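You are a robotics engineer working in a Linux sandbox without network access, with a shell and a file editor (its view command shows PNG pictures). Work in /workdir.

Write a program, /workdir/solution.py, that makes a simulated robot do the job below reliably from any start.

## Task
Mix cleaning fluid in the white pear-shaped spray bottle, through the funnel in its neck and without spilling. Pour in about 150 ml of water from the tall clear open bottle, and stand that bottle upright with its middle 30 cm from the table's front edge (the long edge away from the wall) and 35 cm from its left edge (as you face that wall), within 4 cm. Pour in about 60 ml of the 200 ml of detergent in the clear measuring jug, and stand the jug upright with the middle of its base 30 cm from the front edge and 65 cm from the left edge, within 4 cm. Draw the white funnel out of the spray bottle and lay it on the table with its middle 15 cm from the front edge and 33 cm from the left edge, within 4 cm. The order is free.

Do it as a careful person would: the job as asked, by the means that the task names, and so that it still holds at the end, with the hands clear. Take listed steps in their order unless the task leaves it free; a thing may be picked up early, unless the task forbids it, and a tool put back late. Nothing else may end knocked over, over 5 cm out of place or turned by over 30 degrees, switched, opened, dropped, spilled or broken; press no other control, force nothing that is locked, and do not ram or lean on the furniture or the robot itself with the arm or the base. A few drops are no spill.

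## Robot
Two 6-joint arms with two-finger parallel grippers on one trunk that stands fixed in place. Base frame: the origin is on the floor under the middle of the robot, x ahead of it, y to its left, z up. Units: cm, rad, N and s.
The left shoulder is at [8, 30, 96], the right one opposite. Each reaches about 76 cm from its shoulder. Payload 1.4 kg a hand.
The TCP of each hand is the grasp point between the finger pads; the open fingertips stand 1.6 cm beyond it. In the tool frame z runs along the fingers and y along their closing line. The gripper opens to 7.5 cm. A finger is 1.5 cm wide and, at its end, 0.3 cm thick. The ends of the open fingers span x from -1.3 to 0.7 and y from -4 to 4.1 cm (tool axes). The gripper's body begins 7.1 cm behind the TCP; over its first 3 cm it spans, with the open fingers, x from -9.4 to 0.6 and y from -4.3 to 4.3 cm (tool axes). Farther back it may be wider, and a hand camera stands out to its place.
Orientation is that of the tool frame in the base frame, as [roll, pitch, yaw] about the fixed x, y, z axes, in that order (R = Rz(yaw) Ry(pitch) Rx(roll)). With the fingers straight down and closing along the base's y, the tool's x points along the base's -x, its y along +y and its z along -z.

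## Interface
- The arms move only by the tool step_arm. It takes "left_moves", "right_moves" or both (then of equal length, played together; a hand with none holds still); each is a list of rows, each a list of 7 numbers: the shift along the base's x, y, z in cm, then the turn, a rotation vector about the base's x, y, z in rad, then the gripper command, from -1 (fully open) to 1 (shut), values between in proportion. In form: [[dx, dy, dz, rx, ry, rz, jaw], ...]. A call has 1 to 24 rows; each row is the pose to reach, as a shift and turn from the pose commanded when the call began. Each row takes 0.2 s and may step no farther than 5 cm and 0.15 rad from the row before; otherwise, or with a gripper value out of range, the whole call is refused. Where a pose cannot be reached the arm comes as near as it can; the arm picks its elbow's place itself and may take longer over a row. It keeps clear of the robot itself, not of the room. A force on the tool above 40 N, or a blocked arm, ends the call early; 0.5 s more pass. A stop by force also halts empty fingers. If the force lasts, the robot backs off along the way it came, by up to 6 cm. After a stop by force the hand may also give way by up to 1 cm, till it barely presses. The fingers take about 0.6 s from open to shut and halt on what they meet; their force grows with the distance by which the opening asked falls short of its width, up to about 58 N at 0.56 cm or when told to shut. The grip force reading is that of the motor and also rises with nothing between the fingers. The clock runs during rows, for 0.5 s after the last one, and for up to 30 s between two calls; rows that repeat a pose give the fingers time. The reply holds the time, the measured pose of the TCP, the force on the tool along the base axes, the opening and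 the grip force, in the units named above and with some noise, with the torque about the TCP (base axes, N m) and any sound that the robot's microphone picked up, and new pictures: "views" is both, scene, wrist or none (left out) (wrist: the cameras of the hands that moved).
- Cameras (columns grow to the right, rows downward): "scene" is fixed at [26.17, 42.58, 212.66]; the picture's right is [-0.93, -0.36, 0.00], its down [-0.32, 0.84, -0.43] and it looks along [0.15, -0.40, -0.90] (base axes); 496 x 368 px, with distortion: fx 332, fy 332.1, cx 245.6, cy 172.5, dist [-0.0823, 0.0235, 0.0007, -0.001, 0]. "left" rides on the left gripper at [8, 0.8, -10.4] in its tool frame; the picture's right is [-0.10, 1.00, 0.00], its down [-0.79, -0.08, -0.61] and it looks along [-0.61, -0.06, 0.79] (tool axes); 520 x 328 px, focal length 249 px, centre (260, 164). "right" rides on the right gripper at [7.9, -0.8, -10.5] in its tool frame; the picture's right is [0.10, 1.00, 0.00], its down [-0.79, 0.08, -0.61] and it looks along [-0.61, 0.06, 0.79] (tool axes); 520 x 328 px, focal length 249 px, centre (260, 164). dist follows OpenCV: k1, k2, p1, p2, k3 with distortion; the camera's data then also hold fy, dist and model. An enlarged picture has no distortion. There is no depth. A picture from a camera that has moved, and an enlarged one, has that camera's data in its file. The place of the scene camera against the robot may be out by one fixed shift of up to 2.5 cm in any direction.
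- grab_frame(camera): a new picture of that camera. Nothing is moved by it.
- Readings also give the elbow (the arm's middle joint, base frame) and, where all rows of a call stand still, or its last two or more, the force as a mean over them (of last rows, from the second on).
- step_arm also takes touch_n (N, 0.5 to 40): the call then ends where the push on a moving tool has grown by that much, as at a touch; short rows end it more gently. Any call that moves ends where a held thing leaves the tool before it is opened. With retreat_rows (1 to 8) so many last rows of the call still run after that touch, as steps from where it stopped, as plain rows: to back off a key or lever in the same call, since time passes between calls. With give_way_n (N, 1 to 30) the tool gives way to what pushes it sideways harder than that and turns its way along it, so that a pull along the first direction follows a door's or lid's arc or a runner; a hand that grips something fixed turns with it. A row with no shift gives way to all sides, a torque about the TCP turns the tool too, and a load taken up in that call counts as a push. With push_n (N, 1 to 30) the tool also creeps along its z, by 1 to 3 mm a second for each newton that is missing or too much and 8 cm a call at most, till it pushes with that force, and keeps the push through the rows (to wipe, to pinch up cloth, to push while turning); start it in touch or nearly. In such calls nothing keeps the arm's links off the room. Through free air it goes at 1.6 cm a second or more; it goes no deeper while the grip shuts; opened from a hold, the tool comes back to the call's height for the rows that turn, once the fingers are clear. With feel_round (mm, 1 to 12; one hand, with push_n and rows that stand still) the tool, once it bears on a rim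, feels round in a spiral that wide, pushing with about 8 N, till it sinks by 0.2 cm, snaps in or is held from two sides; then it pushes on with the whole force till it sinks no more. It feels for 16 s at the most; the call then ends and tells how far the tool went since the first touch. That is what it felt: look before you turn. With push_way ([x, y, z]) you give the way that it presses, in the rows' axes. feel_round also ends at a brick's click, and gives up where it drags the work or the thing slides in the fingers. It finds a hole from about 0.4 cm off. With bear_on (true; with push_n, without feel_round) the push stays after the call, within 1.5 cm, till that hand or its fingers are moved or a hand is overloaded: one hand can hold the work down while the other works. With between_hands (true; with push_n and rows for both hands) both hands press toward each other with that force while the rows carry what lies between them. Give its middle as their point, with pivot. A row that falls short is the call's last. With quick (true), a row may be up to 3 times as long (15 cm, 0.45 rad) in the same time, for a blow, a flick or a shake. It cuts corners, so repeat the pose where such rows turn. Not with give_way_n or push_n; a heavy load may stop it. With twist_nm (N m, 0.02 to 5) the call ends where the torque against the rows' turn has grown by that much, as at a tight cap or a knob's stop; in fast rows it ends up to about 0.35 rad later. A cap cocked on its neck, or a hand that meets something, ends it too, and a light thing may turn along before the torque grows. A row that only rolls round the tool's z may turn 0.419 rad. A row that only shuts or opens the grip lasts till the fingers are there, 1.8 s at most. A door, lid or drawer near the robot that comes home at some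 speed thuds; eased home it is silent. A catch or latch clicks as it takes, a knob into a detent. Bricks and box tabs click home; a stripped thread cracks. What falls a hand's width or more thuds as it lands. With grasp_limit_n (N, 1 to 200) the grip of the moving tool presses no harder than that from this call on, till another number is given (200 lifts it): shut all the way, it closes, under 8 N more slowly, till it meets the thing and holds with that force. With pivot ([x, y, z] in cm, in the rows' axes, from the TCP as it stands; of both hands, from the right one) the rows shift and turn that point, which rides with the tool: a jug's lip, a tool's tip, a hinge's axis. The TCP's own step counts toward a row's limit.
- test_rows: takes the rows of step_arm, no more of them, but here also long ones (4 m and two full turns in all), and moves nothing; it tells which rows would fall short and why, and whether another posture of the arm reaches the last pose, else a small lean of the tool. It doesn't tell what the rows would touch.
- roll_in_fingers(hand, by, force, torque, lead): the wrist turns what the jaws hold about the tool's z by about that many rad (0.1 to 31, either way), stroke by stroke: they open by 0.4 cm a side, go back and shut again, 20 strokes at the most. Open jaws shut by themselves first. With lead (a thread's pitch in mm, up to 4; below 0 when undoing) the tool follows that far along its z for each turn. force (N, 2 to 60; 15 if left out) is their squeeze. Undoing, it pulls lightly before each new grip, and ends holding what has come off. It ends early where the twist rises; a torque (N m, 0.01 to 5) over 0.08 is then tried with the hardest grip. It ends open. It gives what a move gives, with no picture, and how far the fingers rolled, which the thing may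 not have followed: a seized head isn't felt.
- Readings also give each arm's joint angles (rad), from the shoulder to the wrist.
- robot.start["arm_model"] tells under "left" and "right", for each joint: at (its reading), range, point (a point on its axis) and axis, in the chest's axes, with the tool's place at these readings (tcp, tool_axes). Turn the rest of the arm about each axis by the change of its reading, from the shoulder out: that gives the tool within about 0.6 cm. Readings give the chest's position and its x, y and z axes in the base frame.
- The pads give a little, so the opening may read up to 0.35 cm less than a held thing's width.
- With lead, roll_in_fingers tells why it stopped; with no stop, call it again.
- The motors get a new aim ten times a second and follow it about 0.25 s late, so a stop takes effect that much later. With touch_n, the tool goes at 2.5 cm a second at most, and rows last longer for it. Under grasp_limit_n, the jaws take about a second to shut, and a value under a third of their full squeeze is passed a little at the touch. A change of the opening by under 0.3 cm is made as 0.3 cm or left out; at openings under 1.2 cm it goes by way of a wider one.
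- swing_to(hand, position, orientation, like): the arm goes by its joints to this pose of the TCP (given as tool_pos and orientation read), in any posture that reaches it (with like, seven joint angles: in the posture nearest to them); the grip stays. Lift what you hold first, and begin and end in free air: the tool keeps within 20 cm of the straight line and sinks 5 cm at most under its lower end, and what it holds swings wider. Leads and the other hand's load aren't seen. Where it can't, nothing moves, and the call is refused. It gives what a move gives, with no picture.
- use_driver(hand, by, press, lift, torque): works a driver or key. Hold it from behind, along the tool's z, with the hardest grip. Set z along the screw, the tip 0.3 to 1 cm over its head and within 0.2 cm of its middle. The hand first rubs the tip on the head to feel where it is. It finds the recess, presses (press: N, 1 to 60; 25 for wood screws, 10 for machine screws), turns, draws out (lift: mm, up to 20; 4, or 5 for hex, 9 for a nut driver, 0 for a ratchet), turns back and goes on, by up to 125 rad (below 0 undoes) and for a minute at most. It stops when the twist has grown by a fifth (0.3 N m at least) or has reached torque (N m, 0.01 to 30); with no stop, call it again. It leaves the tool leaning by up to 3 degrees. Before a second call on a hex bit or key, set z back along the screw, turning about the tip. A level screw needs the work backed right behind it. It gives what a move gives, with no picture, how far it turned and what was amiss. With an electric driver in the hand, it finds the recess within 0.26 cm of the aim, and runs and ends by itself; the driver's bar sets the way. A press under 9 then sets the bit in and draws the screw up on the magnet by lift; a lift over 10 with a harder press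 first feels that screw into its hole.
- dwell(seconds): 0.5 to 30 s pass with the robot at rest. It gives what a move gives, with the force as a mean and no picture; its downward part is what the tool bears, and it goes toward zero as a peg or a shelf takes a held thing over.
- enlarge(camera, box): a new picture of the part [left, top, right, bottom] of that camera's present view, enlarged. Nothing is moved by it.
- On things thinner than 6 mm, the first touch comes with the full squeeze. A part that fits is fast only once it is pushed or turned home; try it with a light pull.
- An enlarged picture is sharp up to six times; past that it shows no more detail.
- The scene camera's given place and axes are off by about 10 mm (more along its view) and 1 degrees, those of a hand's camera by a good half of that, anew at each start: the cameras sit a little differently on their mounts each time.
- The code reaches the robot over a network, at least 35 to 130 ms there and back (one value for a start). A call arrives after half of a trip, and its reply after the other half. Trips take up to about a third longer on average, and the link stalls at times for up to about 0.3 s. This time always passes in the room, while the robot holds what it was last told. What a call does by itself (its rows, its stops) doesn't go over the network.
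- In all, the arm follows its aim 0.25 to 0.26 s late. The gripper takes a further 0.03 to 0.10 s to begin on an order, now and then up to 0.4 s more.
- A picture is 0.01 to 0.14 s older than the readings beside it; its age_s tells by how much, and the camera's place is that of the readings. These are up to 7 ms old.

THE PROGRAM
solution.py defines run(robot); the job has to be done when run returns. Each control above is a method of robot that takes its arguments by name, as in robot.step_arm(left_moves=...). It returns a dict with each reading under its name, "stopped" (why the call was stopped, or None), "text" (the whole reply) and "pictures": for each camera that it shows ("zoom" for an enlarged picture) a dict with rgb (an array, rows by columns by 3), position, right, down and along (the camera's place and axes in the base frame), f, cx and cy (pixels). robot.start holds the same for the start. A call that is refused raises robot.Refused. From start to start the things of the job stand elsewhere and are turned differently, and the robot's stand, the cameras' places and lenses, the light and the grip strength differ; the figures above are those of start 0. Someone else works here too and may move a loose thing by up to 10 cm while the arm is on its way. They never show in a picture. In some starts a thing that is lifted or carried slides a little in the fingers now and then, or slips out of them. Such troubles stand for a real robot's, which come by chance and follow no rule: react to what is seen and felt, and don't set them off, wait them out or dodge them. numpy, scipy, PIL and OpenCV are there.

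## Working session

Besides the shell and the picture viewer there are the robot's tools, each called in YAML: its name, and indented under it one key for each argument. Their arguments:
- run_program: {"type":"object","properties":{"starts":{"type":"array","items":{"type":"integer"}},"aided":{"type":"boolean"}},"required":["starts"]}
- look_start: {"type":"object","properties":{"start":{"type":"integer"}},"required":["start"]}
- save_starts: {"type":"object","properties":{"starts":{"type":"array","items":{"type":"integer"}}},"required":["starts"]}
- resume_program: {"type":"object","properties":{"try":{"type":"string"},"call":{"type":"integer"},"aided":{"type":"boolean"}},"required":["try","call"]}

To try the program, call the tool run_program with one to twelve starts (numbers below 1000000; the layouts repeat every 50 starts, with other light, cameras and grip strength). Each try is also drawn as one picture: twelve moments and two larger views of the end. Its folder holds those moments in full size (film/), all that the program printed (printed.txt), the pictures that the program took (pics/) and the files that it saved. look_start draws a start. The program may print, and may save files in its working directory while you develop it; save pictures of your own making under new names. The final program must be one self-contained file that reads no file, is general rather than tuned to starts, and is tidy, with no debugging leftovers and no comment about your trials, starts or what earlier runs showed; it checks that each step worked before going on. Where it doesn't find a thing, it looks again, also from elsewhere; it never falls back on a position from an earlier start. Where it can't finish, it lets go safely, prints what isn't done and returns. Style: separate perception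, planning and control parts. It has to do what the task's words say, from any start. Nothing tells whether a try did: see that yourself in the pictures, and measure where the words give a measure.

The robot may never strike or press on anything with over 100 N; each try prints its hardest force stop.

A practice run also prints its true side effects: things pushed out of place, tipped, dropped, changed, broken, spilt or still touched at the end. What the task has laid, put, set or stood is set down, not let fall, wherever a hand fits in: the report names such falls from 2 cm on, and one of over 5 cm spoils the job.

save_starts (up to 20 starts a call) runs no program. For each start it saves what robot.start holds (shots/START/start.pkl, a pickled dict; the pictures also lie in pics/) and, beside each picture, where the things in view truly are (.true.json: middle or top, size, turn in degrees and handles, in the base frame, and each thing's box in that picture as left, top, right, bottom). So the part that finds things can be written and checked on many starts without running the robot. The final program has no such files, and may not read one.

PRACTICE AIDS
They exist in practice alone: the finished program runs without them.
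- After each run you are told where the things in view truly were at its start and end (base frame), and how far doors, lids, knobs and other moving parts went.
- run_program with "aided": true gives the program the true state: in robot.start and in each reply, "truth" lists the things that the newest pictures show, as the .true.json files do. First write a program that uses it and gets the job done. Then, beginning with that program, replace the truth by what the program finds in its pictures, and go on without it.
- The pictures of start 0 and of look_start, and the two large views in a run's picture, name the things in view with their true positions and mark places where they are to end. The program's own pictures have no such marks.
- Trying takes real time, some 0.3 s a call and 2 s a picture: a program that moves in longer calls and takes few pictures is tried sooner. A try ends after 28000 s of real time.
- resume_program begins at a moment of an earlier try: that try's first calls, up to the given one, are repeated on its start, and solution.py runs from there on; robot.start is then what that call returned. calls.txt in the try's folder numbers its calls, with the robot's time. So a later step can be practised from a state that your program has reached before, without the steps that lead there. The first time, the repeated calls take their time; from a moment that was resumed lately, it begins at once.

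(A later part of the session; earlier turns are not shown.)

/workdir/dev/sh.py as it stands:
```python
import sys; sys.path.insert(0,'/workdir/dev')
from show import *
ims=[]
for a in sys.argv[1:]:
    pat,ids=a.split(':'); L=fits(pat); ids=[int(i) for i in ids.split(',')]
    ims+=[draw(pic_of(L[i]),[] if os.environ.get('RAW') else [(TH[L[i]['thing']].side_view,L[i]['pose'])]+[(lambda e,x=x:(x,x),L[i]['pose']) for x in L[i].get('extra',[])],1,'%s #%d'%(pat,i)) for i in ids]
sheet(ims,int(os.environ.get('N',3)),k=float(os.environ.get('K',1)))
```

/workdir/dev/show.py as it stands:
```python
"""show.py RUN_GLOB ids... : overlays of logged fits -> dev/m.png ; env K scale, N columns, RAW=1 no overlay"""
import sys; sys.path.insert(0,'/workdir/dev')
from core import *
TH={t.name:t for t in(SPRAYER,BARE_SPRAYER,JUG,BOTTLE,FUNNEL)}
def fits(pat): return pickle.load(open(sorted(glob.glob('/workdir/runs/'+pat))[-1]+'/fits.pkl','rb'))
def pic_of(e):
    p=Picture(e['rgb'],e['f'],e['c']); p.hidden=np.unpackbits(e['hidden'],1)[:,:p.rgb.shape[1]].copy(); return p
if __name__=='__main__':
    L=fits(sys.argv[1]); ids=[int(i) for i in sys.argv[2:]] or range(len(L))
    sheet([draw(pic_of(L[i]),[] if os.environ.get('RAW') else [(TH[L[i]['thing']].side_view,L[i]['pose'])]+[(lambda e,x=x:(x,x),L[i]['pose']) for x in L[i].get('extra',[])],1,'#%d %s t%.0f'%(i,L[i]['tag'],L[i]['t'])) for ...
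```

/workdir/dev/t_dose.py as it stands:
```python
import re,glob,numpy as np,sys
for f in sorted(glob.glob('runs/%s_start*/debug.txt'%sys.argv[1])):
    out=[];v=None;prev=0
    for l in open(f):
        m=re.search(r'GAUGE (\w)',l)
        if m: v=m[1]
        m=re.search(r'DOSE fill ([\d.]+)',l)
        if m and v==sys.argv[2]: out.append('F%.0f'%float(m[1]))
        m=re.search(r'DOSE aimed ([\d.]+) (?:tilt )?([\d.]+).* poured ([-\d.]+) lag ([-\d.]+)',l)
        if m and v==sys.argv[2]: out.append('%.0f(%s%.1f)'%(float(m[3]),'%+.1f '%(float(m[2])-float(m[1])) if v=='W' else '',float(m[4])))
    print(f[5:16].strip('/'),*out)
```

```bash
cd /workdir/dev; cat src/70_handling.py src/55_dose.py; cat build.sh; ls
```

```text
# ----------------------------------------------------------------------------------------------
# Control: taking, leaving and pouring
# ----------------------------------------------------------------------------------------------

MOST_SLIDE = 1.8    # a vessel that has slid farther is put down and taken anew


class Hands:
    """What the two arms do among the things on the table."""

    def __init__(self, link):
        self.arms = [Arm(link, side) for side in SIDES]
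        self.world = World(link, self.arms)

    def other(self, arm):
        return self.arms[arm is self.arms[0]]

    def get_ready(self):
        """Brings the hands out of the scene camera's view and finds where their cameras sit."""
        for arm in self.arms:
            start = arm.aim[:3, 3]
            arm.move([tool_pose(start + 3 * UP, bearing(start - shoulder_of(arm.side)), 60 * DEG), rest_pose(arm.side)])
            for swivel in (-15, 15, 0):
                if arm.camera.calibrate():
                    break
                arm.move(rest_pose(arm.side) @ turn(x=swivel * DEG))
            else:
                raise Trouble(f"the {arm.side} camera does not see its fingers")

    def travel(self, arm, goal):
        space = Space(self.world, arm, arm.opening, arm.held, arm.hold)
        arm.move(space.route(arm.aim, goal), 0.6 if arm.held else 1.0)

    def park(self, arm):
        rest = arm.to_place(rest_pose(arm.side))
        if moved(arm.aim, rest) > 1:
            self.travel(arm, rest)

    def locate(self, thing):
        """Makes sure where a thing is: where it was, else anywhere on the table, else as seen from a hand."""
        world = self.world
        if thing in world.places and world.refresh(thing):
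            return
        for arm in self.arms:
            self.park(arm)
        if thing in world.places and world.refresh(thing) or not world.survey([thing]):
            return
        for arm in [each for each in self.arms if not each.held]:
            arm.set_opening(FULL_OPENING)
            self.travel(arm, lookout_pose(arm.side, world.table))
            found = world.search(arm, thing)
            self.park(arm)
            if found:
                return
        raise Trouble(f"the {thing.name} was not found")

    def take(self, thing, choice, stand=None):
        """Takes the thing as chosen and returns where it was. If it sits in a stand, the two are seen as one."""
        world, arm, grip, stand = self.world, choice.arm, choice.grip, stand or thing
        seat = inverse(world.places[stand]) @ choice.place
        self.park(self.other(arm))
        arm.set_opening(grip.opening)
        self.travel(arm, choice.place @ grip.way[0])
        self._home_in(arm, stand, seat @ grip.way[0], 0.8)
        trail = [arm.goal]
        try:
            arm.move(shift(z=np.array([0.8, 0])) @ world.places[stand] @ seat @ grip.way[1], 0.7, trimmed=True)
            arm.settle()
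            self._home_in(arm, stand, seat @ grip.way[1], 0.4)
            place = world.places[stand] @ seat
            trail.insert(0, arm.goal)
            arm.move(place @ grip.way[1:], 0.4, trimmed=True)
            arm.settle()
            world.check_still()
            arm.shut(thing, grip, place)
        except Trouble:
            arm.let_go(grip.opening)
            arm.move(arm.to_place(np.array(trail)), 0.4)
            raise
        del world.places[stand]
        return place

    def _home_in(self, arm, thing, pose, within):
        """Looks at the thing and puts the hand right, till it has this pose in the thing's frame."""
        for _ in range(3):
            if self.world.sight(arm, thing) < within:
                return
            arm.move(self.world.places[thing] @ pose, 0.7, trimmed=True)
            arm.settle()

    def check_hold(self, arm):
        """Looks how the funnel has turned in the fingers; feels whether the bottle has slid down to its neck."""
        if arm.held is FUNNEL:
            with suppress(Trouble):
                self.world.sight_held(arm)
        if arm.held is BOTTLE and not arm.firm:
            self.check_drop(arm, BOTTLE_NECK - arm.hold[2, 3])

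    def check_drop(self, arm, drop):
        """Gives up a thing that has slid this far down. If the table all but bears it, it is stood right there."""
        thing = arm.held
        if drop > MOST_SLIDE:
            arm.note_slide(arm.held_place @ shift(z=-drop))
            if arm.held_place[2, 3] < TABLE_HEIGHT + 2.5 or not arm.firm:
                upright = standing([0, 0, bearing(arm.held_place[:3, 0])])
                self.set_down(arm, shift(*(arm.aim - upright @ arm.hold)[:2, 3]) @ upright)
            raise Trouble(f"the {thing.name} slid in the fingers")

    def lift(self, arm, volume=0.0):
        arm.move(shift(z=np.array([0.3, LIFT])) @ arm.aim, 0.6, arm.burden(volume))
        if arm.held is not FUNNEL:
            self.check_drop(arm, self.world.find_drop(arm))

    def draw_out(self, arm, seated, lean):
        """Draws the funnel up through the neck, by its stem's place, as it may have tilted in the fingers."""
        self.check_hold(arm)
        self.world.places[BARE_SPRAYER] = seated @ shift(z=-FUNNEL_SEAT)
        astray = (apply(arm.held_place, 1.5 * UP) - apply(seated, 1.5 * UP)) * [1, 1, 0]
        arm.move(make_pose(-np.clip(astray, -2, 2)) @ draw_poses(seated, arm, lean) @ inverse(seated) @ arm.pose,
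                 0.3, arm.burden())
        arm.settle(0.8)

    def set_down(self, arm, place):
        """Lowers the held thing till the table bears it, lets go and draws the fingers back."""
        arm.by_joints = False
        arm.move(shift(z=np.array([-0.4, -0.3])) @ place @ arm.hold, 0.3, [arm.load, arm.load * [1, 1, 1, 0]], True)
        for _ in range(3):
            early = (arm.reading - arm.goal)[2, 3]
            if -1.2 < early < 1.5:
                break
            arm.note_slide(shift(z=-early) @ arm.held_place)
            arm.move(shift(z=-0.3) @ place @ arm.hold, 0.3)
        away = place @ arm.present_grip().way[1]
        self.world.places[arm.held] = place
        arm.let_go(arm.grip.opening)
        arm.move(away, 0.4)

    def leave(self, arm, place):
        """Carries the held thing to this place and sets it down."""
        self.travel(arm, shift(z=LIFT) @ place @ arm.hold)
        self.check_hold(arm)
        self.world.check_still()
        arm.move(shift(z=1.5) @ place @ arm.hold, 0.4)
        early = (arm.reading - arm.goal)[2, 3]
        if early > 2.2:
            arm.note_slide(shift(z=-early) @ arm.held_place)
        else:
            arm.settle(0.5)
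        self.set_down(arm, place)

    def back_off(self, arm):
        """Draws the fingers back from a thing that has slipped out; a vessel is reckoned to stand under them."""
        thing, arm.lost = arm.lost, None
        if isinstance(thing, Vessel):
            self.world.places[thing] = standing([*arm.held_place[:2, 3], bearing(arm.held_place[:3, 0])])
        if thing:
            arm.move(arm.aim @ inverse(arm.grip.way[-1]) @ arm.grip.way[1], 0.4)

    def put(self, arm, goal, limit=2 * TOO_RISKY):
        self.check_hold(arm)
        place, cost = plan_put(self.world, arm, arm.held, arm.present_grip(), goal)
        if not cost < limit:
            raise Trouble(f"there is no room to put the {arm.held.name} down")
        self.leave(arm, place)


class Pour:
    """Tips the vessel in one hand over the funnel, a part of the dose at a time, while the other hand watches."""

    FLOW_TIME = 6.0

    def __init__(self, hands, arm, dose):
        self.hands, self.world, self.dose = hands, hands.world, dose
        self.arm, self.watcher, self.vessel = arm, hands.other(arm), arm.held
        self.stance = None
        self.tilt = 0.0
        self.seen = None    # the vessel's pose as the watcher last saw it

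    def run(self):
        hands, world, arm, dose = self.hands, self.world, self.arm, self.dose
        hands.park(self.watcher)
        world.check_still()
        self.stance, cost = plan_pour(world, arm, self.vessel, arm.present_grip(), dose.kept)
        if not cost < 2 * TOO_RISKY:
            raise Trouble(f"there is no room to pour from the {self.vessel.name}")
        hands.travel(arm, self._hand_at(0.0))
        hands.travel(self.watcher, plan_watch(world, self.watcher, arm, self.stance, dose.volume, dose.kept))
        bias = arm.bias
        try:
            self._pour_dose()
        finally:
            if arm.firm:
                self._tip(0.0, 0.6)
            arm.bias = bias
        hands.park(self.watcher)

    def _pour_dose(self):
        dose = self.dose
        dose.begin()
        self.world.sight(self.watcher, SPRAYER, enlarged=True)
        self._raise()
        self._line_up()
        dose.note_level(self._measure(dose.volume, 0.3 * dose.amount))
        for _ in range(12):
            if dose.done:
                return
            dose.note_pour(self._trickle())
            self._look()
            dose.note_level(self._measure(dose.volume, 0.25 * dose.amount))
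        raise Trouble(f"too little runs out of the {self.vessel.name}")

    def _hand_at(self, tilts):
        return pour_poses(self.world.places[SPRAYER], self.vessel, self.stance, tilts) @ self.arm.hold

    def _tip(self, tilt, pace, **options):
        """Tips the vessel to this tilt, allowing for the weight that runs out."""
        tilts = np.linspace(self.tilt, tilt, 10)
        loads = [self.arm.burden(self.dose.left_at(max(each, self.tilt)), each) for each in tilts]
        self.arm.move(self._hand_at(tilts), pace, loads, **options)
        self.tilt = tilt

    def _raise(self):
        """Tips the upright vessel to where it is watched, unless it has slid down in the fingers."""
        drop = 0.0
        with suppress(Trouble):
            seen, changed = self.world.watch(self.watcher, self.arm, 2 * DEG, 3.0)
            drop = changed * (self.arm.held_place - seen)[2, 3]
        self.hands.check_drop(self.arm, drop)
        self._tip(WATCH_TILT, 0.6)

    def _line_up(self):
        """Finds how the vessel stands to the funnel. What is amiss is laid to the arm, unless it is a long slide."""
        arm = self.arm
        self.world.check_seen(self.watcher, SPRAYER)
        self.seen, _ = self.world.watch(self.watcher, arm, (3 if self.vessel is JUG else 1.2) * DEG)
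        slide = (inverse(arm.held_place) @ self.seen)[2, 3]
        if slide < -MOST_SLIDE:
            arm.note_slide(arm.held_place @ shift(z=slide))
            raise Trouble(f"the {self.vessel.name} slid in the fingers")
        arm.bias = difference(self.seen @ arm.hold, arm.reading)

    def _look(self):
        """Checks that the funnel is where it was, and that the vessel lies in the fingers as it did."""
        arm = self.arm
        self.world.check_seen(self.watcher, SPRAYER)
        self.seen, changed = self.world.watch(self.watcher, arm, 1.5 * DEG)
        along, _, deep = (inverse(arm.pose) @ self.seen @ arm.hold)[:3, 3]
        if changed and np.hypot(along, deep / 2) > (1.0 if self.vessel is JUG else 0.65):
            arm.note_slide(self.seen)
            raise Trouble(f"the {self.vessel.name} slid in the fingers")

    def _measure(self, expected, doubt):
        """The detergent shows to the watcher; water only to a camera that looks up at its surface from near by."""
        if self.vessel is JUG:
            return self.world.gauge(self.watcher, JUG, self.seen, expected, doubt)
        self._tip(0.0, 0.6)
        volume = self._measure_water(expected, doubt)
        self._raise()
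        self._look()
        return volume

    def _measure_water(self, expected, doubt):
        for pose in plan_gauges(self.world, self.arm, self._hand_at(0.0), expected):
            self.arm.move(pose, 0.5)
            self.arm.wait(1.0)
            self.arm.camera.look(self.arm.opening)
            with suppress(Trouble):
                return self.world.gauge(self.arm, BOTTLE, self.arm.held_place, expected, doubt)
        raise Trouble(f"the level in the {self.vessel.name} does not show")

    def _trickle(self):
        """Lets the next part of the dose run out; returns the tilt at which it did."""
        arm, aim = self.arm, self.dose.next_tilt
        try:
            self._tip(min(self.dose.brink - 5 * DEG, aim - 10 * DEG), 0.5)
            arm.settle()
            if self.dose.in_dips:
                self._tip(aim, 0.3, trimmed=True, pause=3)
                return aim
            self._tip(aim - 1.5 * DEG, 0.15, trimmed=True)
            self._tip(self.tilt + np.clip(aim - tilt_of(arm.held_place), 0, 3 * DEG), 0.12, trimmed=True)
            arm.wait(self.FLOW_TIME)
            return tilt_of(arm.held_place)
        finally:
            if arm.held:
                self.tilt = tilt_of(arm.aim @ inverse(arm.hold))
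                self._tip(WATCH_TILT, 0.5, trimmed=True)
class Dose:
    """How much is to be poured from a vessel, and how far to tip it for the next part of that.

    A small dose is poured in dips: so briefly that only a share of what stands over the lip runs out.
    """

    def __init__(self, vessel, name, amount):
        self.vessel, self.name, self.amount = vessel, name, amount
        self.in_dips = amount < 100
        self.share = 0.36 if self.in_dips else 1.0
        self.volume = vessel.usual_fill     # what the vessel holds now
        self.fill = None                    # what it was first seen to hold
        self.lag = 0.0                      # how much farther it has to be tipped than its shape says
        self.flowed = False
        self.last_pour = None               # the tilt of a pour that is not yet measured, and the volume before it

    @property
    def poured(self):
        return 0.0 if self.fill is None else self.fill - self.volume

    @property
    def kept(self):
        """What is to stay in the vessel."""
        return self.volume + self.poured - self.amount

    @property
    def done(self):
        return self.poured > 0.94 * self.amount

    @property
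    def brink(self):
        """The tilt at which it begins to run."""
        return self._tilt_for(self.volume, 0) + self.lag

    @property
    def next_tilt(self):
        missing = self.amount - self.poured
        part = missing * (0.4 if not self.flowed else 0.65 if missing > 0.25 * self.amount else 0.8)
        return self._tilt_for(self.volume, np.clip(part, 0.08 * self.amount, 18 if self.in_dips else 70)) + self.lag

    def _tilt_for(self, volume, part):
        """The tilt at which, by the vessel's shape, a pour takes this part from this volume."""
        return self.vessel.tilt_keeping(volume - part / self.share)

    def left_at(self, tilt):
        """What is reckoned to be left after a pour at this tilt."""
        return self.volume - self.share * max(self.volume - self.vessel.capacity(max(tilt - self.lag, 0)), 0)

    def begin(self):
        """Forgets what was learnt with another grip or stance."""
        self.lag, self.flowed, self.last_pour = -1 * DEG, False, None

    def note_pour(self, tilt):
        self.last_pour, self.volume = (tilt, self.volume), self.left_at(tilt)

    def note_level(self, volume):
        """Takes a measured volume, and learns from it how the last pour went."""
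        if self.last_pour:
            tilt, before = self.last_pour
            lag, ran = tilt - self._tilt_for(before, max(before - volume, 0)), before - volume > 0.05 * self.amount
            if abs(lag) > 7 * DEG or volume > before + 0.25 * self.amount:
                raise Trouble(f"the level in the {self.vessel.name} does not go with how far it was tipped")
            self.lag, self.flowed = lag if ran else max(lag, self.lag), self.flowed or ran
        self.volume, self.last_pour = volume, None
        if self.fill is None:
            self.fill = volume
cd /workdir; python - "$@" <<'P'
import glob,sys
s='\n\n'.join(open(f).read() for f in sorted(glob.glob('dev/src/*.py')))
if sys.argv[1:]: s+=open('dev/debug.py').read()+''.join(open(f).read() for f in sys.argv[2:])
open('solution.py','w').write(s); compile(s,'solution.py','exec'); print(s.count('\n'),'lines')
P
__pycache__
build.sh
close.pkl
core.py
debug.py
e1.py
e2.py
e3.py
e4.py
e5.py
e6.py
e7.py
ed.py
fingerfit.py
flow.py
g1.py
g2.py
g3.py
jugfit.py
last.sh
lib.py
lst.py
m.png
m2.png
mJ.png
mS.png
mW.png
mont.py
par.json
rect.py
s.py
sh.py
shapefit.py
show.py
sol_015.py
src
src_014
t_bias.py
t_close.py
t_crease.py
t_dose.py
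t_half.py
t_hold.py
t_jug.py
t_jug2.py
t_plan.py
t_prof.py
t_prof2.py
t_prof3.py
t_prof4.py
t_prof5.py
t_q.py
t_scene.py
t_watch.py
tile.py
v.sh
w.py
x_block.py
x_block2.py
x_data.py
x_dip.py
x_first.py
x_flow.py
x_funnel.py
x_jug.py
x_move.py
x_press.py
```

```bash
cd /workdir/dev; cat dbg*.py 2>/dev/null | head -150; grep -n "def watch_" -A60 src/50_planning.py | head -120
```

```text
(no output)
```

```bash
cd /workdir/dev; cat debug.py; grep -n "def plan_watch" -A62 src/50_planning.py; python t_dose.py "038" J; grep -n "" ../runs/038_start78/debug.txt | sed -n 1,200p | cut -c1-200 | grep -i -E "jug|deterg|gauge" | head -60
```

```text
# ---- dev hooks (appended by build.sh dev) ----
import pickle as _pk, time as _tm, traceback as _tb
np.set_printoptions(precision=2, suppress=True, linewidth=200)
_LOG, _NOW = [], {"t": 0, "truth": {}}
_out = open("debug.txt", "w")
def _say(*a): print("%5.1f" % _NOW["t"], *a, file=_out, flush=True)
def _p(T): return "%s az%d pitch%d" % (T[:3, 3].round(1), bearing(T[:3, 2]) / DEG, -np.arcsin(np.clip(T[2, 2],-1,1)) / DEG)
def _d(d): return "%s %s" % (d[:3].round(1), (d[3:] / DEG).round(1))
def _n(t): return {SPRAYER: "S", BARE_SPRAYER: "B", JUG: "J", BOTTLE: "W", FUNNEL: "F"}[t]
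def _keep(tag, picture, thing, pose, **k):
    _LOG.append(dict(tag=tag, t=_NOW["t"], rgb=picture.rgb.astype("u1"), f=picture.focal, c=picture.centre, hidden=np.packbits(picture.hidden, 1), thing=thing and thing.name, pose=pose, **k))
    return len(_LOG) - 1
def _hook(owner, name):
    def deco(f):
        old = owner[name] if isinstance(owner, dict) else getattr(owner, name)
        new = lambda *a, **k: f(old, *a, **k)
        owner.__setitem__(name, new) if isinstance(owner, dict) else setattr(owner, name, new)
    return deco
_last = {}
@_hook(globals(), "refine")
def _(old, picture, outline, pose_of, *a):
    r = old(picture, outline, pose_of, *a); _last.update(pic=picture, pose=pose_of(r[0]), q=r[1]); return r
@_hook(globals(), "agreement_near")
def _(old, *a):
    keep = dict(_last); r = old(*a); _last.update(keep, h0=r); return r
@_hook(World, "find_drop")
def _(old, self, arm):
    r = old(self, arm); tr = _NOW["truth"].get(arm.held.name, {})
    _say("drop %.1f foot believed %.1f true" % (r, arm.held_place[2, 3]), tr.get("foot_top_z"), "#%d" % _keep("scene", _last["pic"], arm.held, inverse(self.scene.pose) @ shift(z=-r) @ arm.held_place)); return r
@_hook(globals(), "fit")
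def _(old, picture, outline, pose_of, *a):
    r = old(picture, outline, pose_of, *a); _last.update(pic=picture, pose=pose_of(r[0]), q=r[1], q0=r[1]); return r
@_hook(World, "_fit_from")
def _(old, self, arm, thing, *a):
    try: return old(self, arm, thing, *a)
    finally:
        _last["id"] = "#%d q%.2f/%.2f/%.2f" % (_keep(arm.side, _last["pic"], thing, _last["pose"]), _last["q0"], _last["q"], _last.get("h0", 0))
        if _last["q0"] < SURE_FROM_HAND: _say("  failed fit", _last["id"])
@_hook(HandCamera, "calibrate")
def _(old, self):
    m = self.mount; r = old(self); _say("calibrate", self.side, "q%.2f" % _last["q"], _d(difference(self.mount, m))); return r
@_hook(globals(), "find_on_table")
def _(old, picture, camera, thing, spots):
    r = old(picture, camera, thing, spots); _last["sq"] = r[1]
    if (r[1] < SURE[thing] + 0.04 or thing is FUNNEL) and picture.rgb.shape[1] < 600: _say("  weak scene fit", _n(thing), r[0][:2, 3], "q%.2f #%d" % (r[1], _keep("scene", picture, thing, inverse(camera) @ r[0])))
    _last["scene"] = picture, inverse(camera) @ r[0]
    return r
@_hook(World, "refresh")
def _(old, self, thing, *a, **k):
    b = self.places.get(thing); r = old(self, thing, *a, **k)
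    if r and (b is None or not close_to(b, self.places[thing], 0.5, 0.1)): _say("  scene:", _n(thing), "q%.2f" % _last["sq"], apply(self.places[thing], FUNNEL_MIDDLE if thing is FUNNEL else thing.middle)[:2] - self.table[:2, 3], "yaw %d" % (bearing(self.places[thing][:3, 0]) / DEG), "" if b is None else "MOVED " + _d(difference(self.places[thing], b)) + " #%d" % _keep("scene", _last["scene"][0], thing, _last["scene"][1]))
    return r
@_hook(World, "survey")
def _(old, self, *a):
    r = old(self, *a)
    if "off" not in _NOW and SPRAYER in self.places and "spray bottle" in _NOW["truth"]: _NOW["off"] = (self.places[SPRAYER][:3, 3] - _NOW["truth"]["spray bottle"]["centre"]) * [1, 1, 0]
    _pk.dump((self.clutter, self.table), open("clutter.pkl", "wb")); return r
@_hook(World, "sight")
def _(old, self, arm, thing, *a, **k):
    r = old(self, arm, thing, *a, **k); _say("sight", arm.side, _n(thing), _last["id"], "surprise %.2f bias" % r, _d(arm.bias)); return r
def _err(arm):
    tr = _NOW["truth"].get(arm.held.name)
    if not tr: return ""
    m = apply(arm.held_place, {FUNNEL: FUNNEL_MIDDLE, JUG: (-1.35, 0, 7.25), BOTTLE: (0, 0, 11.45)}[arm.held])
    return "tilt %.1f/%s err %s" % (tilt_of(arm.held_place) / DEG, tr.get("tilt"), (m - tr["centre"] - _NOW.get("off", 0)).round(1))
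@_hook(World, "sight_held")
def _(old, self, arm, *a, **k):
    h = arm.hold; old(self, arm, *a, **k)
    _say("held", _n(arm.held), _last["id"], "" if h is arm.hold else "HOLD " + _d(difference(arm.hold, h)), _err(arm))
    _LOG[-1].update(place=arm.held_place)
@_hook(World, "watch")
def _(old, self, watcher, arm, *a):
    r = old(self, watcher, arm, *a)
    _say("watch", _n(arm.held), _last["id"], "in tool", _d(difference(inverse(arm.pose) @ r[0] @ arm.hold, np.eye(4))), _err(arm))
    _LOG[-1].update(place=arm.held_place); return r
@_hook(Arm, "note_slide")
def _(old, self, *a):
    h = self.hold; old(self, *a); _say("HOLD", _d(difference(self.hold, h)), _err(self))
@_hook(Arm, "_send")
def _(old, self, *a, **k):
    def rel():
        tr = self.held and _NOW["truth"].get(self.held.name)
        return tr and apply(inverse(self.reading), tr["centre"]).tolist()
    b, o = rel(), self.opening; old(self, *a, **k); c = rel()
    if b and c and np.linalg.norm(np.subtract(b, c)) > 2.6: _say("  TRUESLIDE", _n(self.held), np.subtract(c, b).round(1), o, self.opening, _err(self))
@_hook(globals(), "read_gauge")
def _(old, picture, vessel, view, up, expected, doubt):
    r = old(picture, vessel, view, up, expected, doubt)
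    if vessel is BOTTLE: _keep("own", picture, vessel, view)
    _last["c"] = r[1]; _say("GAUGE", _n(vessel), "#%d" % (len(_LOG) - 1), "%.1f c%.2f expected %.0f" % (*r, expected))
    _LOG[-1].update(gauge=(view, up, expected, doubt), extra=[vessel.waterlines(vessel.filled(r[0], up)[-1] @ up, up)[0][::3]]); return r
@_hook(Dose, "note_pour")
def _(old, self, tilt):
    _last["aimed"] = self.next_tilt; old(self, tilt)
@_hook(Dose, "note_level")
def _(old, self, volume):
    p = self.last_pour; old(self, volume)
    if not p: _say("DOSE fill %.1f c%.2f" % (volume, _last["c"]))
    if p: _say("DOSE aimed %.1f %s left %.1f c%.2f poured %.1f lag %.1f" % (_last["aimed"] / DEG, _last.get("tt") or p[0] / DEG, volume, _last["c"], self.poured, self.lag / DEG))
@_hook(Arm, "wait")
def _(old, self, seconds):
    old(self, seconds)
    if seconds > 3 and self.held: _last["tt"] = _err(self)
@_hook(Arm, "_stay")
def _(old, self):
    R = self.link.readings; _say("STAY lead", _d(difference(self.sent, self.reading)), "joints", R[self.side + "_joint angles"], "cmd", joints_for(self.side, self.sent)[0], R[self.side + "_ft_force"], R[self.side + "_moment"], "trim", _d(self.trim)); old(self)
@_hook(Arm, "_step")
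def _(old, self, *a, **k):
    old(self, *a, **k); d = difference(self.sent, self.reading); n = np.linalg.norm(d[:3])
    if n > _last.get("lead", 4): _last["lead"] = n; _say("  lead %.1f" % n, _d(d), "friction %.1f" % self.friction)
@_hook(Arm, "shut")
def _(old, self, thing, grip, place):
    try: old(self, thing, grip, place)
    finally: _say("shut", self.side, _n(thing), self.opening, _p(self.pose), "off", _d(difference(inverse(place) @ self.pose, grip.way[-1])), "trim", _d(self.trim))
@_hook(Arm, "let_go")
def _(old, self, *a):
    _say("let go", self.side, _p(self.pose), "miss", _d(difference(self.reading, self.goal)), "trim", _d(self.trim), _NOW["truth"].get(self.held and self.held.name, {}).get("foot_top_z")); r = self.reading
    old(self, *a); _say("   sprang", _d(difference(self.reading, r)))
@_hook(Arm, "move")
def _(old, self, *a, **k):
    old(self, *a, **k); d = difference(self.reading, self.goal)
    if np.linalg.norm(d[:3]) > 1.7: _say("  move", self.side, _p(self.goal), "miss", _d(d), "load", self.load[3:])
@_hook(globals(), "cheapest")
def _(old, choices, what):
    r = old(choices, what); _say("plan", what, r.arm.side, "cost %.1f" % r.cost, _p(r.place @ r.grip.way[-1])); return r
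@_hook(globals(), "plan_watch")
def _(old, world, watcher, arm, stance, *a):
    r = old(world, watcher, arm, stance, *a); _say("stance", wrap(stance) / DEG, "eye", (r @ watcher.camera.mount)[:3, 3].round()); return r
@_hook(globals(), "plan_gauges")
def _(old, world, arm, upright, *a):
    r = old(world, arm, upright, *a); _say("  gauge yaws", [round(difference(p, upright)[5] / DEG) for p in r]); return r
@_hook(Trouble, "__init__")
def _(old, self, *a): old(self, *a); _say("TROUBLE", *a)
class _Robot:
    def __init__(s, r):
        s.r = r; s.start = dict(r.start); s.Refused = r.Refused
        if "left" not in s.start["pictures"]: s.start["pictures"] = {c: r.grab_frame(camera=c)["pictures"][c] for c in ("scene", "left", "right")}
    def __getattr__(s, n):
        def call(**k):
            r = getattr(s.r, n)(**k); _NOW["t"] = r.get("t", _NOW["t"])
            if r.get("truth"): _NOW["truth"].update({t["name"]: t for t in r["truth"]})
            extra = [l for l in r["text"].split("\n") if not l.startswith(("left_", "right_", "chest", "t:", "stops so", "left joints", "right joints")) and l.strip()]
            if extra and not r.get("pictures"): _say("  text:", extra)
            return r
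        return call
@_hook(globals(), "run")
def _(old, robot):
    try: old(_Robot(robot))
    except Exception: _say(_tb.format_exc()); print("CRASH", _tb.format_exc()[-300:])
    finally: _pk.dump(_LOG, open("fits.pkl", "wb"))
325:def plan_watch(world, watcher, arm, stance, volume, kept):
326-    """A pose from which the free hand's camera sees the spray bottle and the liquid in the vessel over it."""
327-    vessel, sprayer = arm.held, world.places[SPRAYER]
328-    way = pour_poses(sprayer, vessel, stance, np.r_[WATCH_TILT, pour_tilts(vessel, kept)[::3]])
329-    swept = [arm.balls(pose @ arm.hold) for pose in way]
330-    space = Space(world, watcher, FULL_OPENING)
331-    space.obstacles = np.concatenate([space.obstacles, *swept, *place_balls(way, vessel.balls)]) + [0, 0, 0, 2]
332-    surface = apply(way[0], vessel.filled(volume, way[0, 2, :3])[-2000::100])
333-    marks = surface if vessel is JUG else apply(way[0], lattice([-2, 2], [-2, 2], [0, 3, 20, 23]))
334-    sights = [(marks, 10, [vessel]), (apply(way[0], vessel.balls[:, :3]), 10, [vessel]),
335-              (apply(sprayer, lattice([-3, 3], [-3, 3], np.linspace(0, SPRAYER_TOP, 6))), 8, [SPRAYER])]
336-    target = (apply(way[0], vessel.middle) + apply(sprayer, SPRAYER.middle)) / 2
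337-    eyes = lattice(range(14, 48, 5), target[1] + SIDES[watcher.side] * np.arange(0, 50, 5), range(104, 120, 5))
338-    rays = unit(target - eyes)
339-    rolls, leads = lattice(span(90, 30), [16, 22, 30]).T * DEG
340-    aimed = tool_pose(eyes, bearing(rays), -np.arcsin(rays[:, 2]))[:, None]
341-    poses = aimed @ turn(z=rolls) @ turn(y=leads) @ make_pose(-watcher.camera.mount[:3, 3])
342-    costs = space.risk(poses) + space.blindness(poses)
343-    costs += ((4 if vessel is JUG else 1.5) * (rays @ heading(stance[0])) ** 2
344-              + 0.005 * (eyes[:, 2] - surface[0, 2]) ** 2
345-              + 0.004 * (np.linalg.norm(target - eyes, axis=1) - 36) ** 2)[:, None]
346-    for points, weight, but in sights:
347-        blockers = np.r_[swept[0], world.balls(arm, watcher, *but)] + [0, 0, 0, 0.6]
348-        seen = watcher.camera.covers(apply(inverse(poses), points)) & in_sight(eyes, points, blockers)[:, None]
349-        costs += weight * (1 - seen.mean(2))
350-    if not np.isfinite(costs.min()):
351-        raise Trouble(f"the {watcher.side} hand has no place to watch from")
352-    return poses.reshape(-1, 4, 4)[costs.argmin()]
353-
354-
355-def in_sight(eyes, points, balls):
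356-    """For each eye and each point: whether no ball lies between them."""
357-    rays, centres = points - eyes[:, None], balls[:, :3] - eyes[:, None]
358-    along = np.clip(rays @ np.swapaxes(centres, 1, 2) / dot(rays, rays)[..., None], 0, 1)
359-    return (np.linalg.norm(along[..., None] * rays[:, :, None] - centres[:, None], axis=-1) > balls[:, 3]).all(2)
20: 58.3   gauge yaws [0, 20, 0, 0]
21: 60.6 GAUGE W #9 274.9 c0.88 expected 270
27: 91.9   gauge yaws [0, 20, 0, 0]
28: 95.1 GAUGE W #15 277.7 c0.85 expected 217
33:127.7   gauge yaws [0, 20, 0, 0]
34:130.8 GAUGE W #21 252.6 c0.83 expected 218
39:163.7   gauge yaws [0, 20, 0, 0]
40:166.9 GAUGE W #27 164.8 c0.97 expected 180
60:261.0   gauge yaws [0, -20, 0, 0]
61:264.5 GAUGE W #42 137.0 c0.99 expected 140
68:296.8   gauge yaws [0, -20, 0, 0]
69:300.8 GAUGE W #48 131.0 c0.92 expected 129
75:330.3 plan handle the measuring jug right cost 5.1 [ 46.  -36.1 105.2] az-36 pitch34
85:371.4 plan handle the measuring jug right cost 1.6 [ 46.3 -41.3 100.7] az-17 pitch19
93:395.9 TROUBLE the left hand does not see the measuring jug
96:400.7 GAUGE J #65 174.9 c0.98 expected 200
100:413.0 GAUGE J #67 181.9 c0.98 expected 157
105:424.6 GAUGE J #69 170.6 c0.98 expected 164
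110:436.1 GAUGE J #71 158.8 c0.99 expected 153
115:447.7 GAUGE J #73 141.2 c0.99 expected 141
119:459.8 GAUGE J #75 118.6 c0.98 expected 124
124:471.7 GAUGE J #77 101.8 c0.99 expected 114
```

```bash
cd /workdir/dev; sed -n 75,130p ../runs/038_start78/debug.txt | cut -c1-190; for d in ../runs/03[378]_start*; do echo -n "$d: "; grep "watch J" $d/debug.txt | sed -E 's/.*q([0-9.]+)\/([0-9.]+).*/\2/' | tr '\n' ' '; grep "GAUGE J" $d/debug.txt | awk '{printf "%s ", $5}'; echo; done
```

```text
330.3 plan handle the measuring jug right cost 5.1 [ 46.  -36.1 105.2] az-36 pitch34
334.9 sight right J #52 q0.61/0.61/0.08 surprise 1.45 bias [ 2.1 -1.1  0.8] [ 0.1 -3.1  1.5]
337.2 sight right J #53 q0.61/0.61/0.59 surprise 0.09 bias [ 2.2 -0.9  0.8] [-0.5 -2.6  1.5]
342.6 sight right J #54 q0.59/0.59/0.48 surprise 0.73 bias [ 1.5 -0.7  1.1] [-0.6 -2.6  1.6]
346.4 sight right J #55 q0.61/0.61/0.60 surprise 0.35 bias [ 1.8 -0.7  1. ] [-0.8 -2.7  1.6]
351.8 shut right J 0.69 [ 46.2 -36.2 105. ] az-34 pitch35 off [ 0.1 -0.1 -0.2] [0.1 0.2 0.4] trim [ 0.3  0.  -0.2] [-0.5 -0.9 -0.5]
354.6 drop 0.6 foot believed 95.8 true None #56
365.3 let go right [ 51.9 -36.5 105.3] az30 pitch35 miss [-0.  -0.1  0.6] [-0.4 -0.2  0.5] trim [ 0.  0. -0.] [-0. -0. -0.] None
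366.4    sprang [ 0. -0. -0.] [-0.2  0.1 -0.2]
371.4   scene: J q0.97 [ 12.41 -75.92] yaw 72 MOVED [ 0.4 -0.8  0. ] [0. 0. 0.] #57
371.4 plan handle the measuring jug right cost 1.6 [ 46.3 -41.3 100.7] az-17 pitch19
373.7 sight right J #58 q0.71/0.71/0.16 surprise 1.03 bias [ 2.  -1.4  1.1] [-1.8 -3.2  1.5]
376.4 sight right J #59 q0.71/0.71/0.70 surprise 0.08 bias [ 2.  -1.5  1.1] [-1.9 -3.5  1.5]
378.9 sight right J #60 q0.73/0.73/0.67 surprise 0.30 bias [ 1.9 -1.2  1.1] [-1.8 -3.4  1.5]
384.7 shut right J 0.97 [ 46.6 -41.3 100.9] az-17 pitch19 off [ 0.1 -0.2  0.2] [-0.7 -0.8 -0. ] trim [ 0.8 -0.1  0.8] [-0.9 -2.5 -0.3]
387.7 drop 0.1 foot believed 94.5 true None #61
391.5 stance [104. -12.] eye [ 24.  -6. 114.]
395.9 sight left S #62 q0.75/0.69/0.12 surprise 3.02 bias [ 5.5 -0.5 -3.1] [7.3 4.8 0.4]
395.9 TROUBLE the left hand does not see the measuring jug
395.9   failed fit #63 q0.34/0.34/0.12
400.7 watch J #65 q0.44/0.41/0.23 in tool [-0.6  0.5  0.6] [-0.6  6.6 -2.8] 
400.7 GAUGE J #65 174.9 c0.98 expected 200
400.7 DOSE fill 174.9 c0.98
407.8   move right [ 55.9 -15.8 130.2] az-6 pitch-6 miss [ 0.8 -1.9 -1.9] [9.4 3.1 0.8] load [3.3]
413.0 watch J #67 q0.55/0.46/0.29 in tool [ 0.7 -0.   0.2] [-1.  -0.4 -0.5] 
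413.0 GAUGE J #67 181.9 c0.98 expected 157
413.0 DOSE aimed 72.4 72.41304385160606 left 181.9 c0.98 poured -7.0 lag 2.2
418.9   move right [ 55.8 -15.2 130.6] az-6 pitch-7 miss [ 0.5 -2.2 -1.3] [9.4 2.7 0.4] load [3.37]
424.6   move right [ 57.6 -22.4 126.4] az-5 pitch3 miss [ 0.7  0.8 -1.7] [-1.2  2.   0.6] load [3.37]
424.6 watch J #69 q0.47/0.41/0.28 in tool [0.9 0.1 0.3] [-0.2 -1.  -0.7] 
424.6 GAUGE J #69 170.6 c0.98 expected 164
424.6 DOSE aimed 75.2 75.15004209326575 left 170.6 c0.98 poured 4.3 lag 3.4
429.7   move right [ 55.6 -14.7 130.8] az-6 pitch-8 miss [ 0.5 -2.3 -1.4] [9.6 2.7 0.2] load [3.26]
436.1   move right [ 57.6 -22.4 126.4] az-5 pitch3 miss [ 0.7  0.6 -1.7] [-1.4  1.8  0.3] load [3.26]
436.1 watch J #71 q0.49/0.44/0.28 in tool [0.9 0.1 0.3] [ 0.2 -1.2 -0.6] 
436.1 GAUGE J #71 158.8 c0.99 expected 153
436.1 DOSE aimed 77.1 77.12617890409891 left 158.8 c0.99 poured 16.1 lag 4.6
441.2   move right [ 55.5 -14.3 131. ] az-5 pitch-9 miss [ 0.6 -2.4 -1.2] [ 9.6  2.6 -0.1] load [3.14]
447.7   move right [ 57.6 -22.4 126.4] az-5 pitch3 miss [ 0.8  0.7 -1.8] [-1.6  1.9  0.3] load [3.14]
447.7 watch J #73 q0.49/0.42/0.28 in tool [0.8 0.1 0.4] [-0.3 -0.9 -0.6] 
447.7 GAUGE J #73 141.2 c0.99 expected 141
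447.7 DOSE aimed 79.1 79.1116125974096 left 141.2 c0.99 poured 33.6 lag 4.7
453.1   move right [ 55.5 -14.  131.1] az-5 pitch-9 miss [ 0.6 -2.3 -1. ] [9.5 2.4 0.6] load [2.98]
459.8 watch J #75 q0.44/0.37/0.25 in tool [0.7 0.1 0.2] [-0.1  1.  -0.6] 
459.8 GAUGE J #75 118.6 c0.98 expected 124
459.8 DOSE aimed 80.3 80.30265296455188 left 118.6 c0.98 poured 56.3 lag 3.5
465.3   move right [ 55.6 -14.5 130.9] az-5 pitch-8 miss [ 0.7 -2.3 -1.2] [9.5 2.6 0.3] load [2.88]
471.7   move right [ 57.6 -22.4 126.4] az-5 pitch3 miss [ 0.8  0.7 -1.7] [-1.4  1.8  0.4] load [2.88]
471.7 watch J #77 q0.41/0.33/0.26 in tool [ 0.4  0.2 -0.1] [ 0.2  0.1 -0.9] 
471.7 GAUGE J #77 101.8 c0.99 expected 114
471.7 DOSE aimed 78.3 78.2713636930073 left 101.8 c0.99 poured 73.1 lag 0.9
490.3   move right [ 66.8 -29.4  99.5] az9 pitch22 miss [ 0.5 -0.   2.9] [ 0.8 -2.8 -0. ] load [0.]
490.3 HOLD [-0.  -0.1  2.9] [0. 0. 0.] 
492.1 let go right [ 68.9 -30.8 103.8] az10 pitch18 miss [-0.  -0.2  0.3] [ 0.3 -0.3 -0.2] trim [-0. -0. -0.] [-0.  0. -0.] None
493.4    sprang [-0.2 -0.1 -0.2] [-0.5  1.   0.1]
498.6   scene: J q0.90 [ 28.52 -65.37] yaw 151 MOVED [-1.5 -0.4  0. ] [ 0.   0.  51.3] #78
../runs/033_start28: 0.63 0.73 0.75 0.73 0.75 0.73 0.75 208.5 199.1 183.6 165.9 155.1 151.5 
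../runs/033_start36: 0.64 0.70 0.72 0.71 0.70 0.71 204.2 183.3 162.4 152.9 147.6 
../runs/033_start37: 0.68 0.83 0.82 0.83 0.84 0.82 0.82 206.2 190.1 175.6 156.5 149.8 146.6 
../runs/033_start38: 0.58 0.82 0.82 0.82 0.82 0.82 0.82 203.5 192.8 177.6 158.7 149.8 145.9 
../runs/033_start39: 0.67 0.83 0.82 0.81 0.81 0.81 0.81 199.3 181.0 169.1 152.0 143.6 137.2 
../runs/037_start100: 0.69 0.79 0.83 0.81 0.81 0.82 201.6 183.0 171.1 151.8 143.4 
../runs/037_start102: 0.73 0.76 0.77 0.78 0.82 0.82 0.77 200.7 181.7 172.5 151.2 144.8 134.2 
../runs/037_start103: 0.56 0.70 0.72 0.73 0.70 0.70 0.71 206.2 197.0 178.3 161.1 151.9 147.7 
../runs/037_start105: 0.57 0.75 0.74 0.76 0.75 0.75 207.0 189.4 170.8 157.3 149.1 
../runs/037_start106: 0.67 0.67 0.73 0.74 0.73 0.73 203.9 183.7 168.3 153.7 143.9 
../runs/037_start108: 0.73 0.77 0.77 0.78 0.77 0.78 202.8 180.3 162.7 151.6 145.9 
../runs/037_start109: 0.62 0.72 0.76 0.74 0.74 0.74 200.7 183.6 164.8 149.8 142.7 
../runs/037_start111: 0.69 0.73 0.72 0.73 0.72 0.72 200.0 176.1 158.9 150.8 141.1 
../runs/037_start112: 0.70 0.69 0.71 0.72 0.72 0.72 199.9 180.5 161.5 149.8 143.3 
../runs/037_start114: 0.66 0.83 0.80 0.77 0.77 0.79 0.78 207.5 196.4 173.4 158.8 151.1 146.5 
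../runs/037_start115: 0.69 0.78 0.84 0.83 0.83 0.83 207.4 184.9 168.1 157.7 150.2 
../runs/037_start117: 0.67 0.83 0.80 0.82 0.82 0.81 0.81 202.1 189.0 167.1 153.9 146.9 142.6 
../runs/038_start104: 0.68 0.77 0.78 0.77 0.80 0.77 0.77 191.3 169.6 153.1 140.4 135.3 128.6 
../runs/038_start109: 0.66 0.75 0.73 0.72 0.72 0.72 201.4 183.7 163.1 154.0 144.9 
../runs/038_start118: 0.71 0.77 0.77 0.75 0.73 0.74 0.74 197.0 183.6 170.4 150.8 140.8 135.7 
../runs/038_start120: 0.64 0.84 0.81 0.81 0.80 0.80 0.81 205.5 190.1 171.5 155.2 151.9 144.0 
../runs/038_start123: 0.64 0.73 0.78 0.69 0.70 0.68 0.70 206.2 189.4 172.4 156.4 152.0 147.9 
../runs/038_start124: 0.63 0.71 0.75 0.74 0.74 0.73 0.74 200.9 182.8 173.8 156.4 147.7 142.5 
../runs/038_start125: 0.68 0.77 0.77 0.78 0.77 0.77 0.78 201.8 190.4 175.8 157.3 148.7 140.9 
../runs/038_start126: 0.75 0.80 0.81 0.81 0.81 0.80 202.2 183.0 166.6 151.2 144.8 
../runs/038_start127: 0.67 0.76 0.75 0.75 0.73 0.74 201.8 174.9 157.0 148.6 143.7 
../runs/038_start130: 0.59 0.74 0.75 0.75 0.75 0.77 203.1 185.4 166.6 153.9 145.2 
../runs/038_start61: 0.60 0.72 0.74 0.75 0.72 0.70 203.8 185.5 167.1 149.4 143.3 
../runs/038_start78: 0.41 0.46 0.41 0.44 0.42 0.37 0.33 174.9 181.9 170.6 158.8 141.2 118.6 101.8 
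```

```bash
cd /workdir; N=3 python dev/sh.py 038_start78:65,67,69,73,75,77
```

```text
(no output)
```

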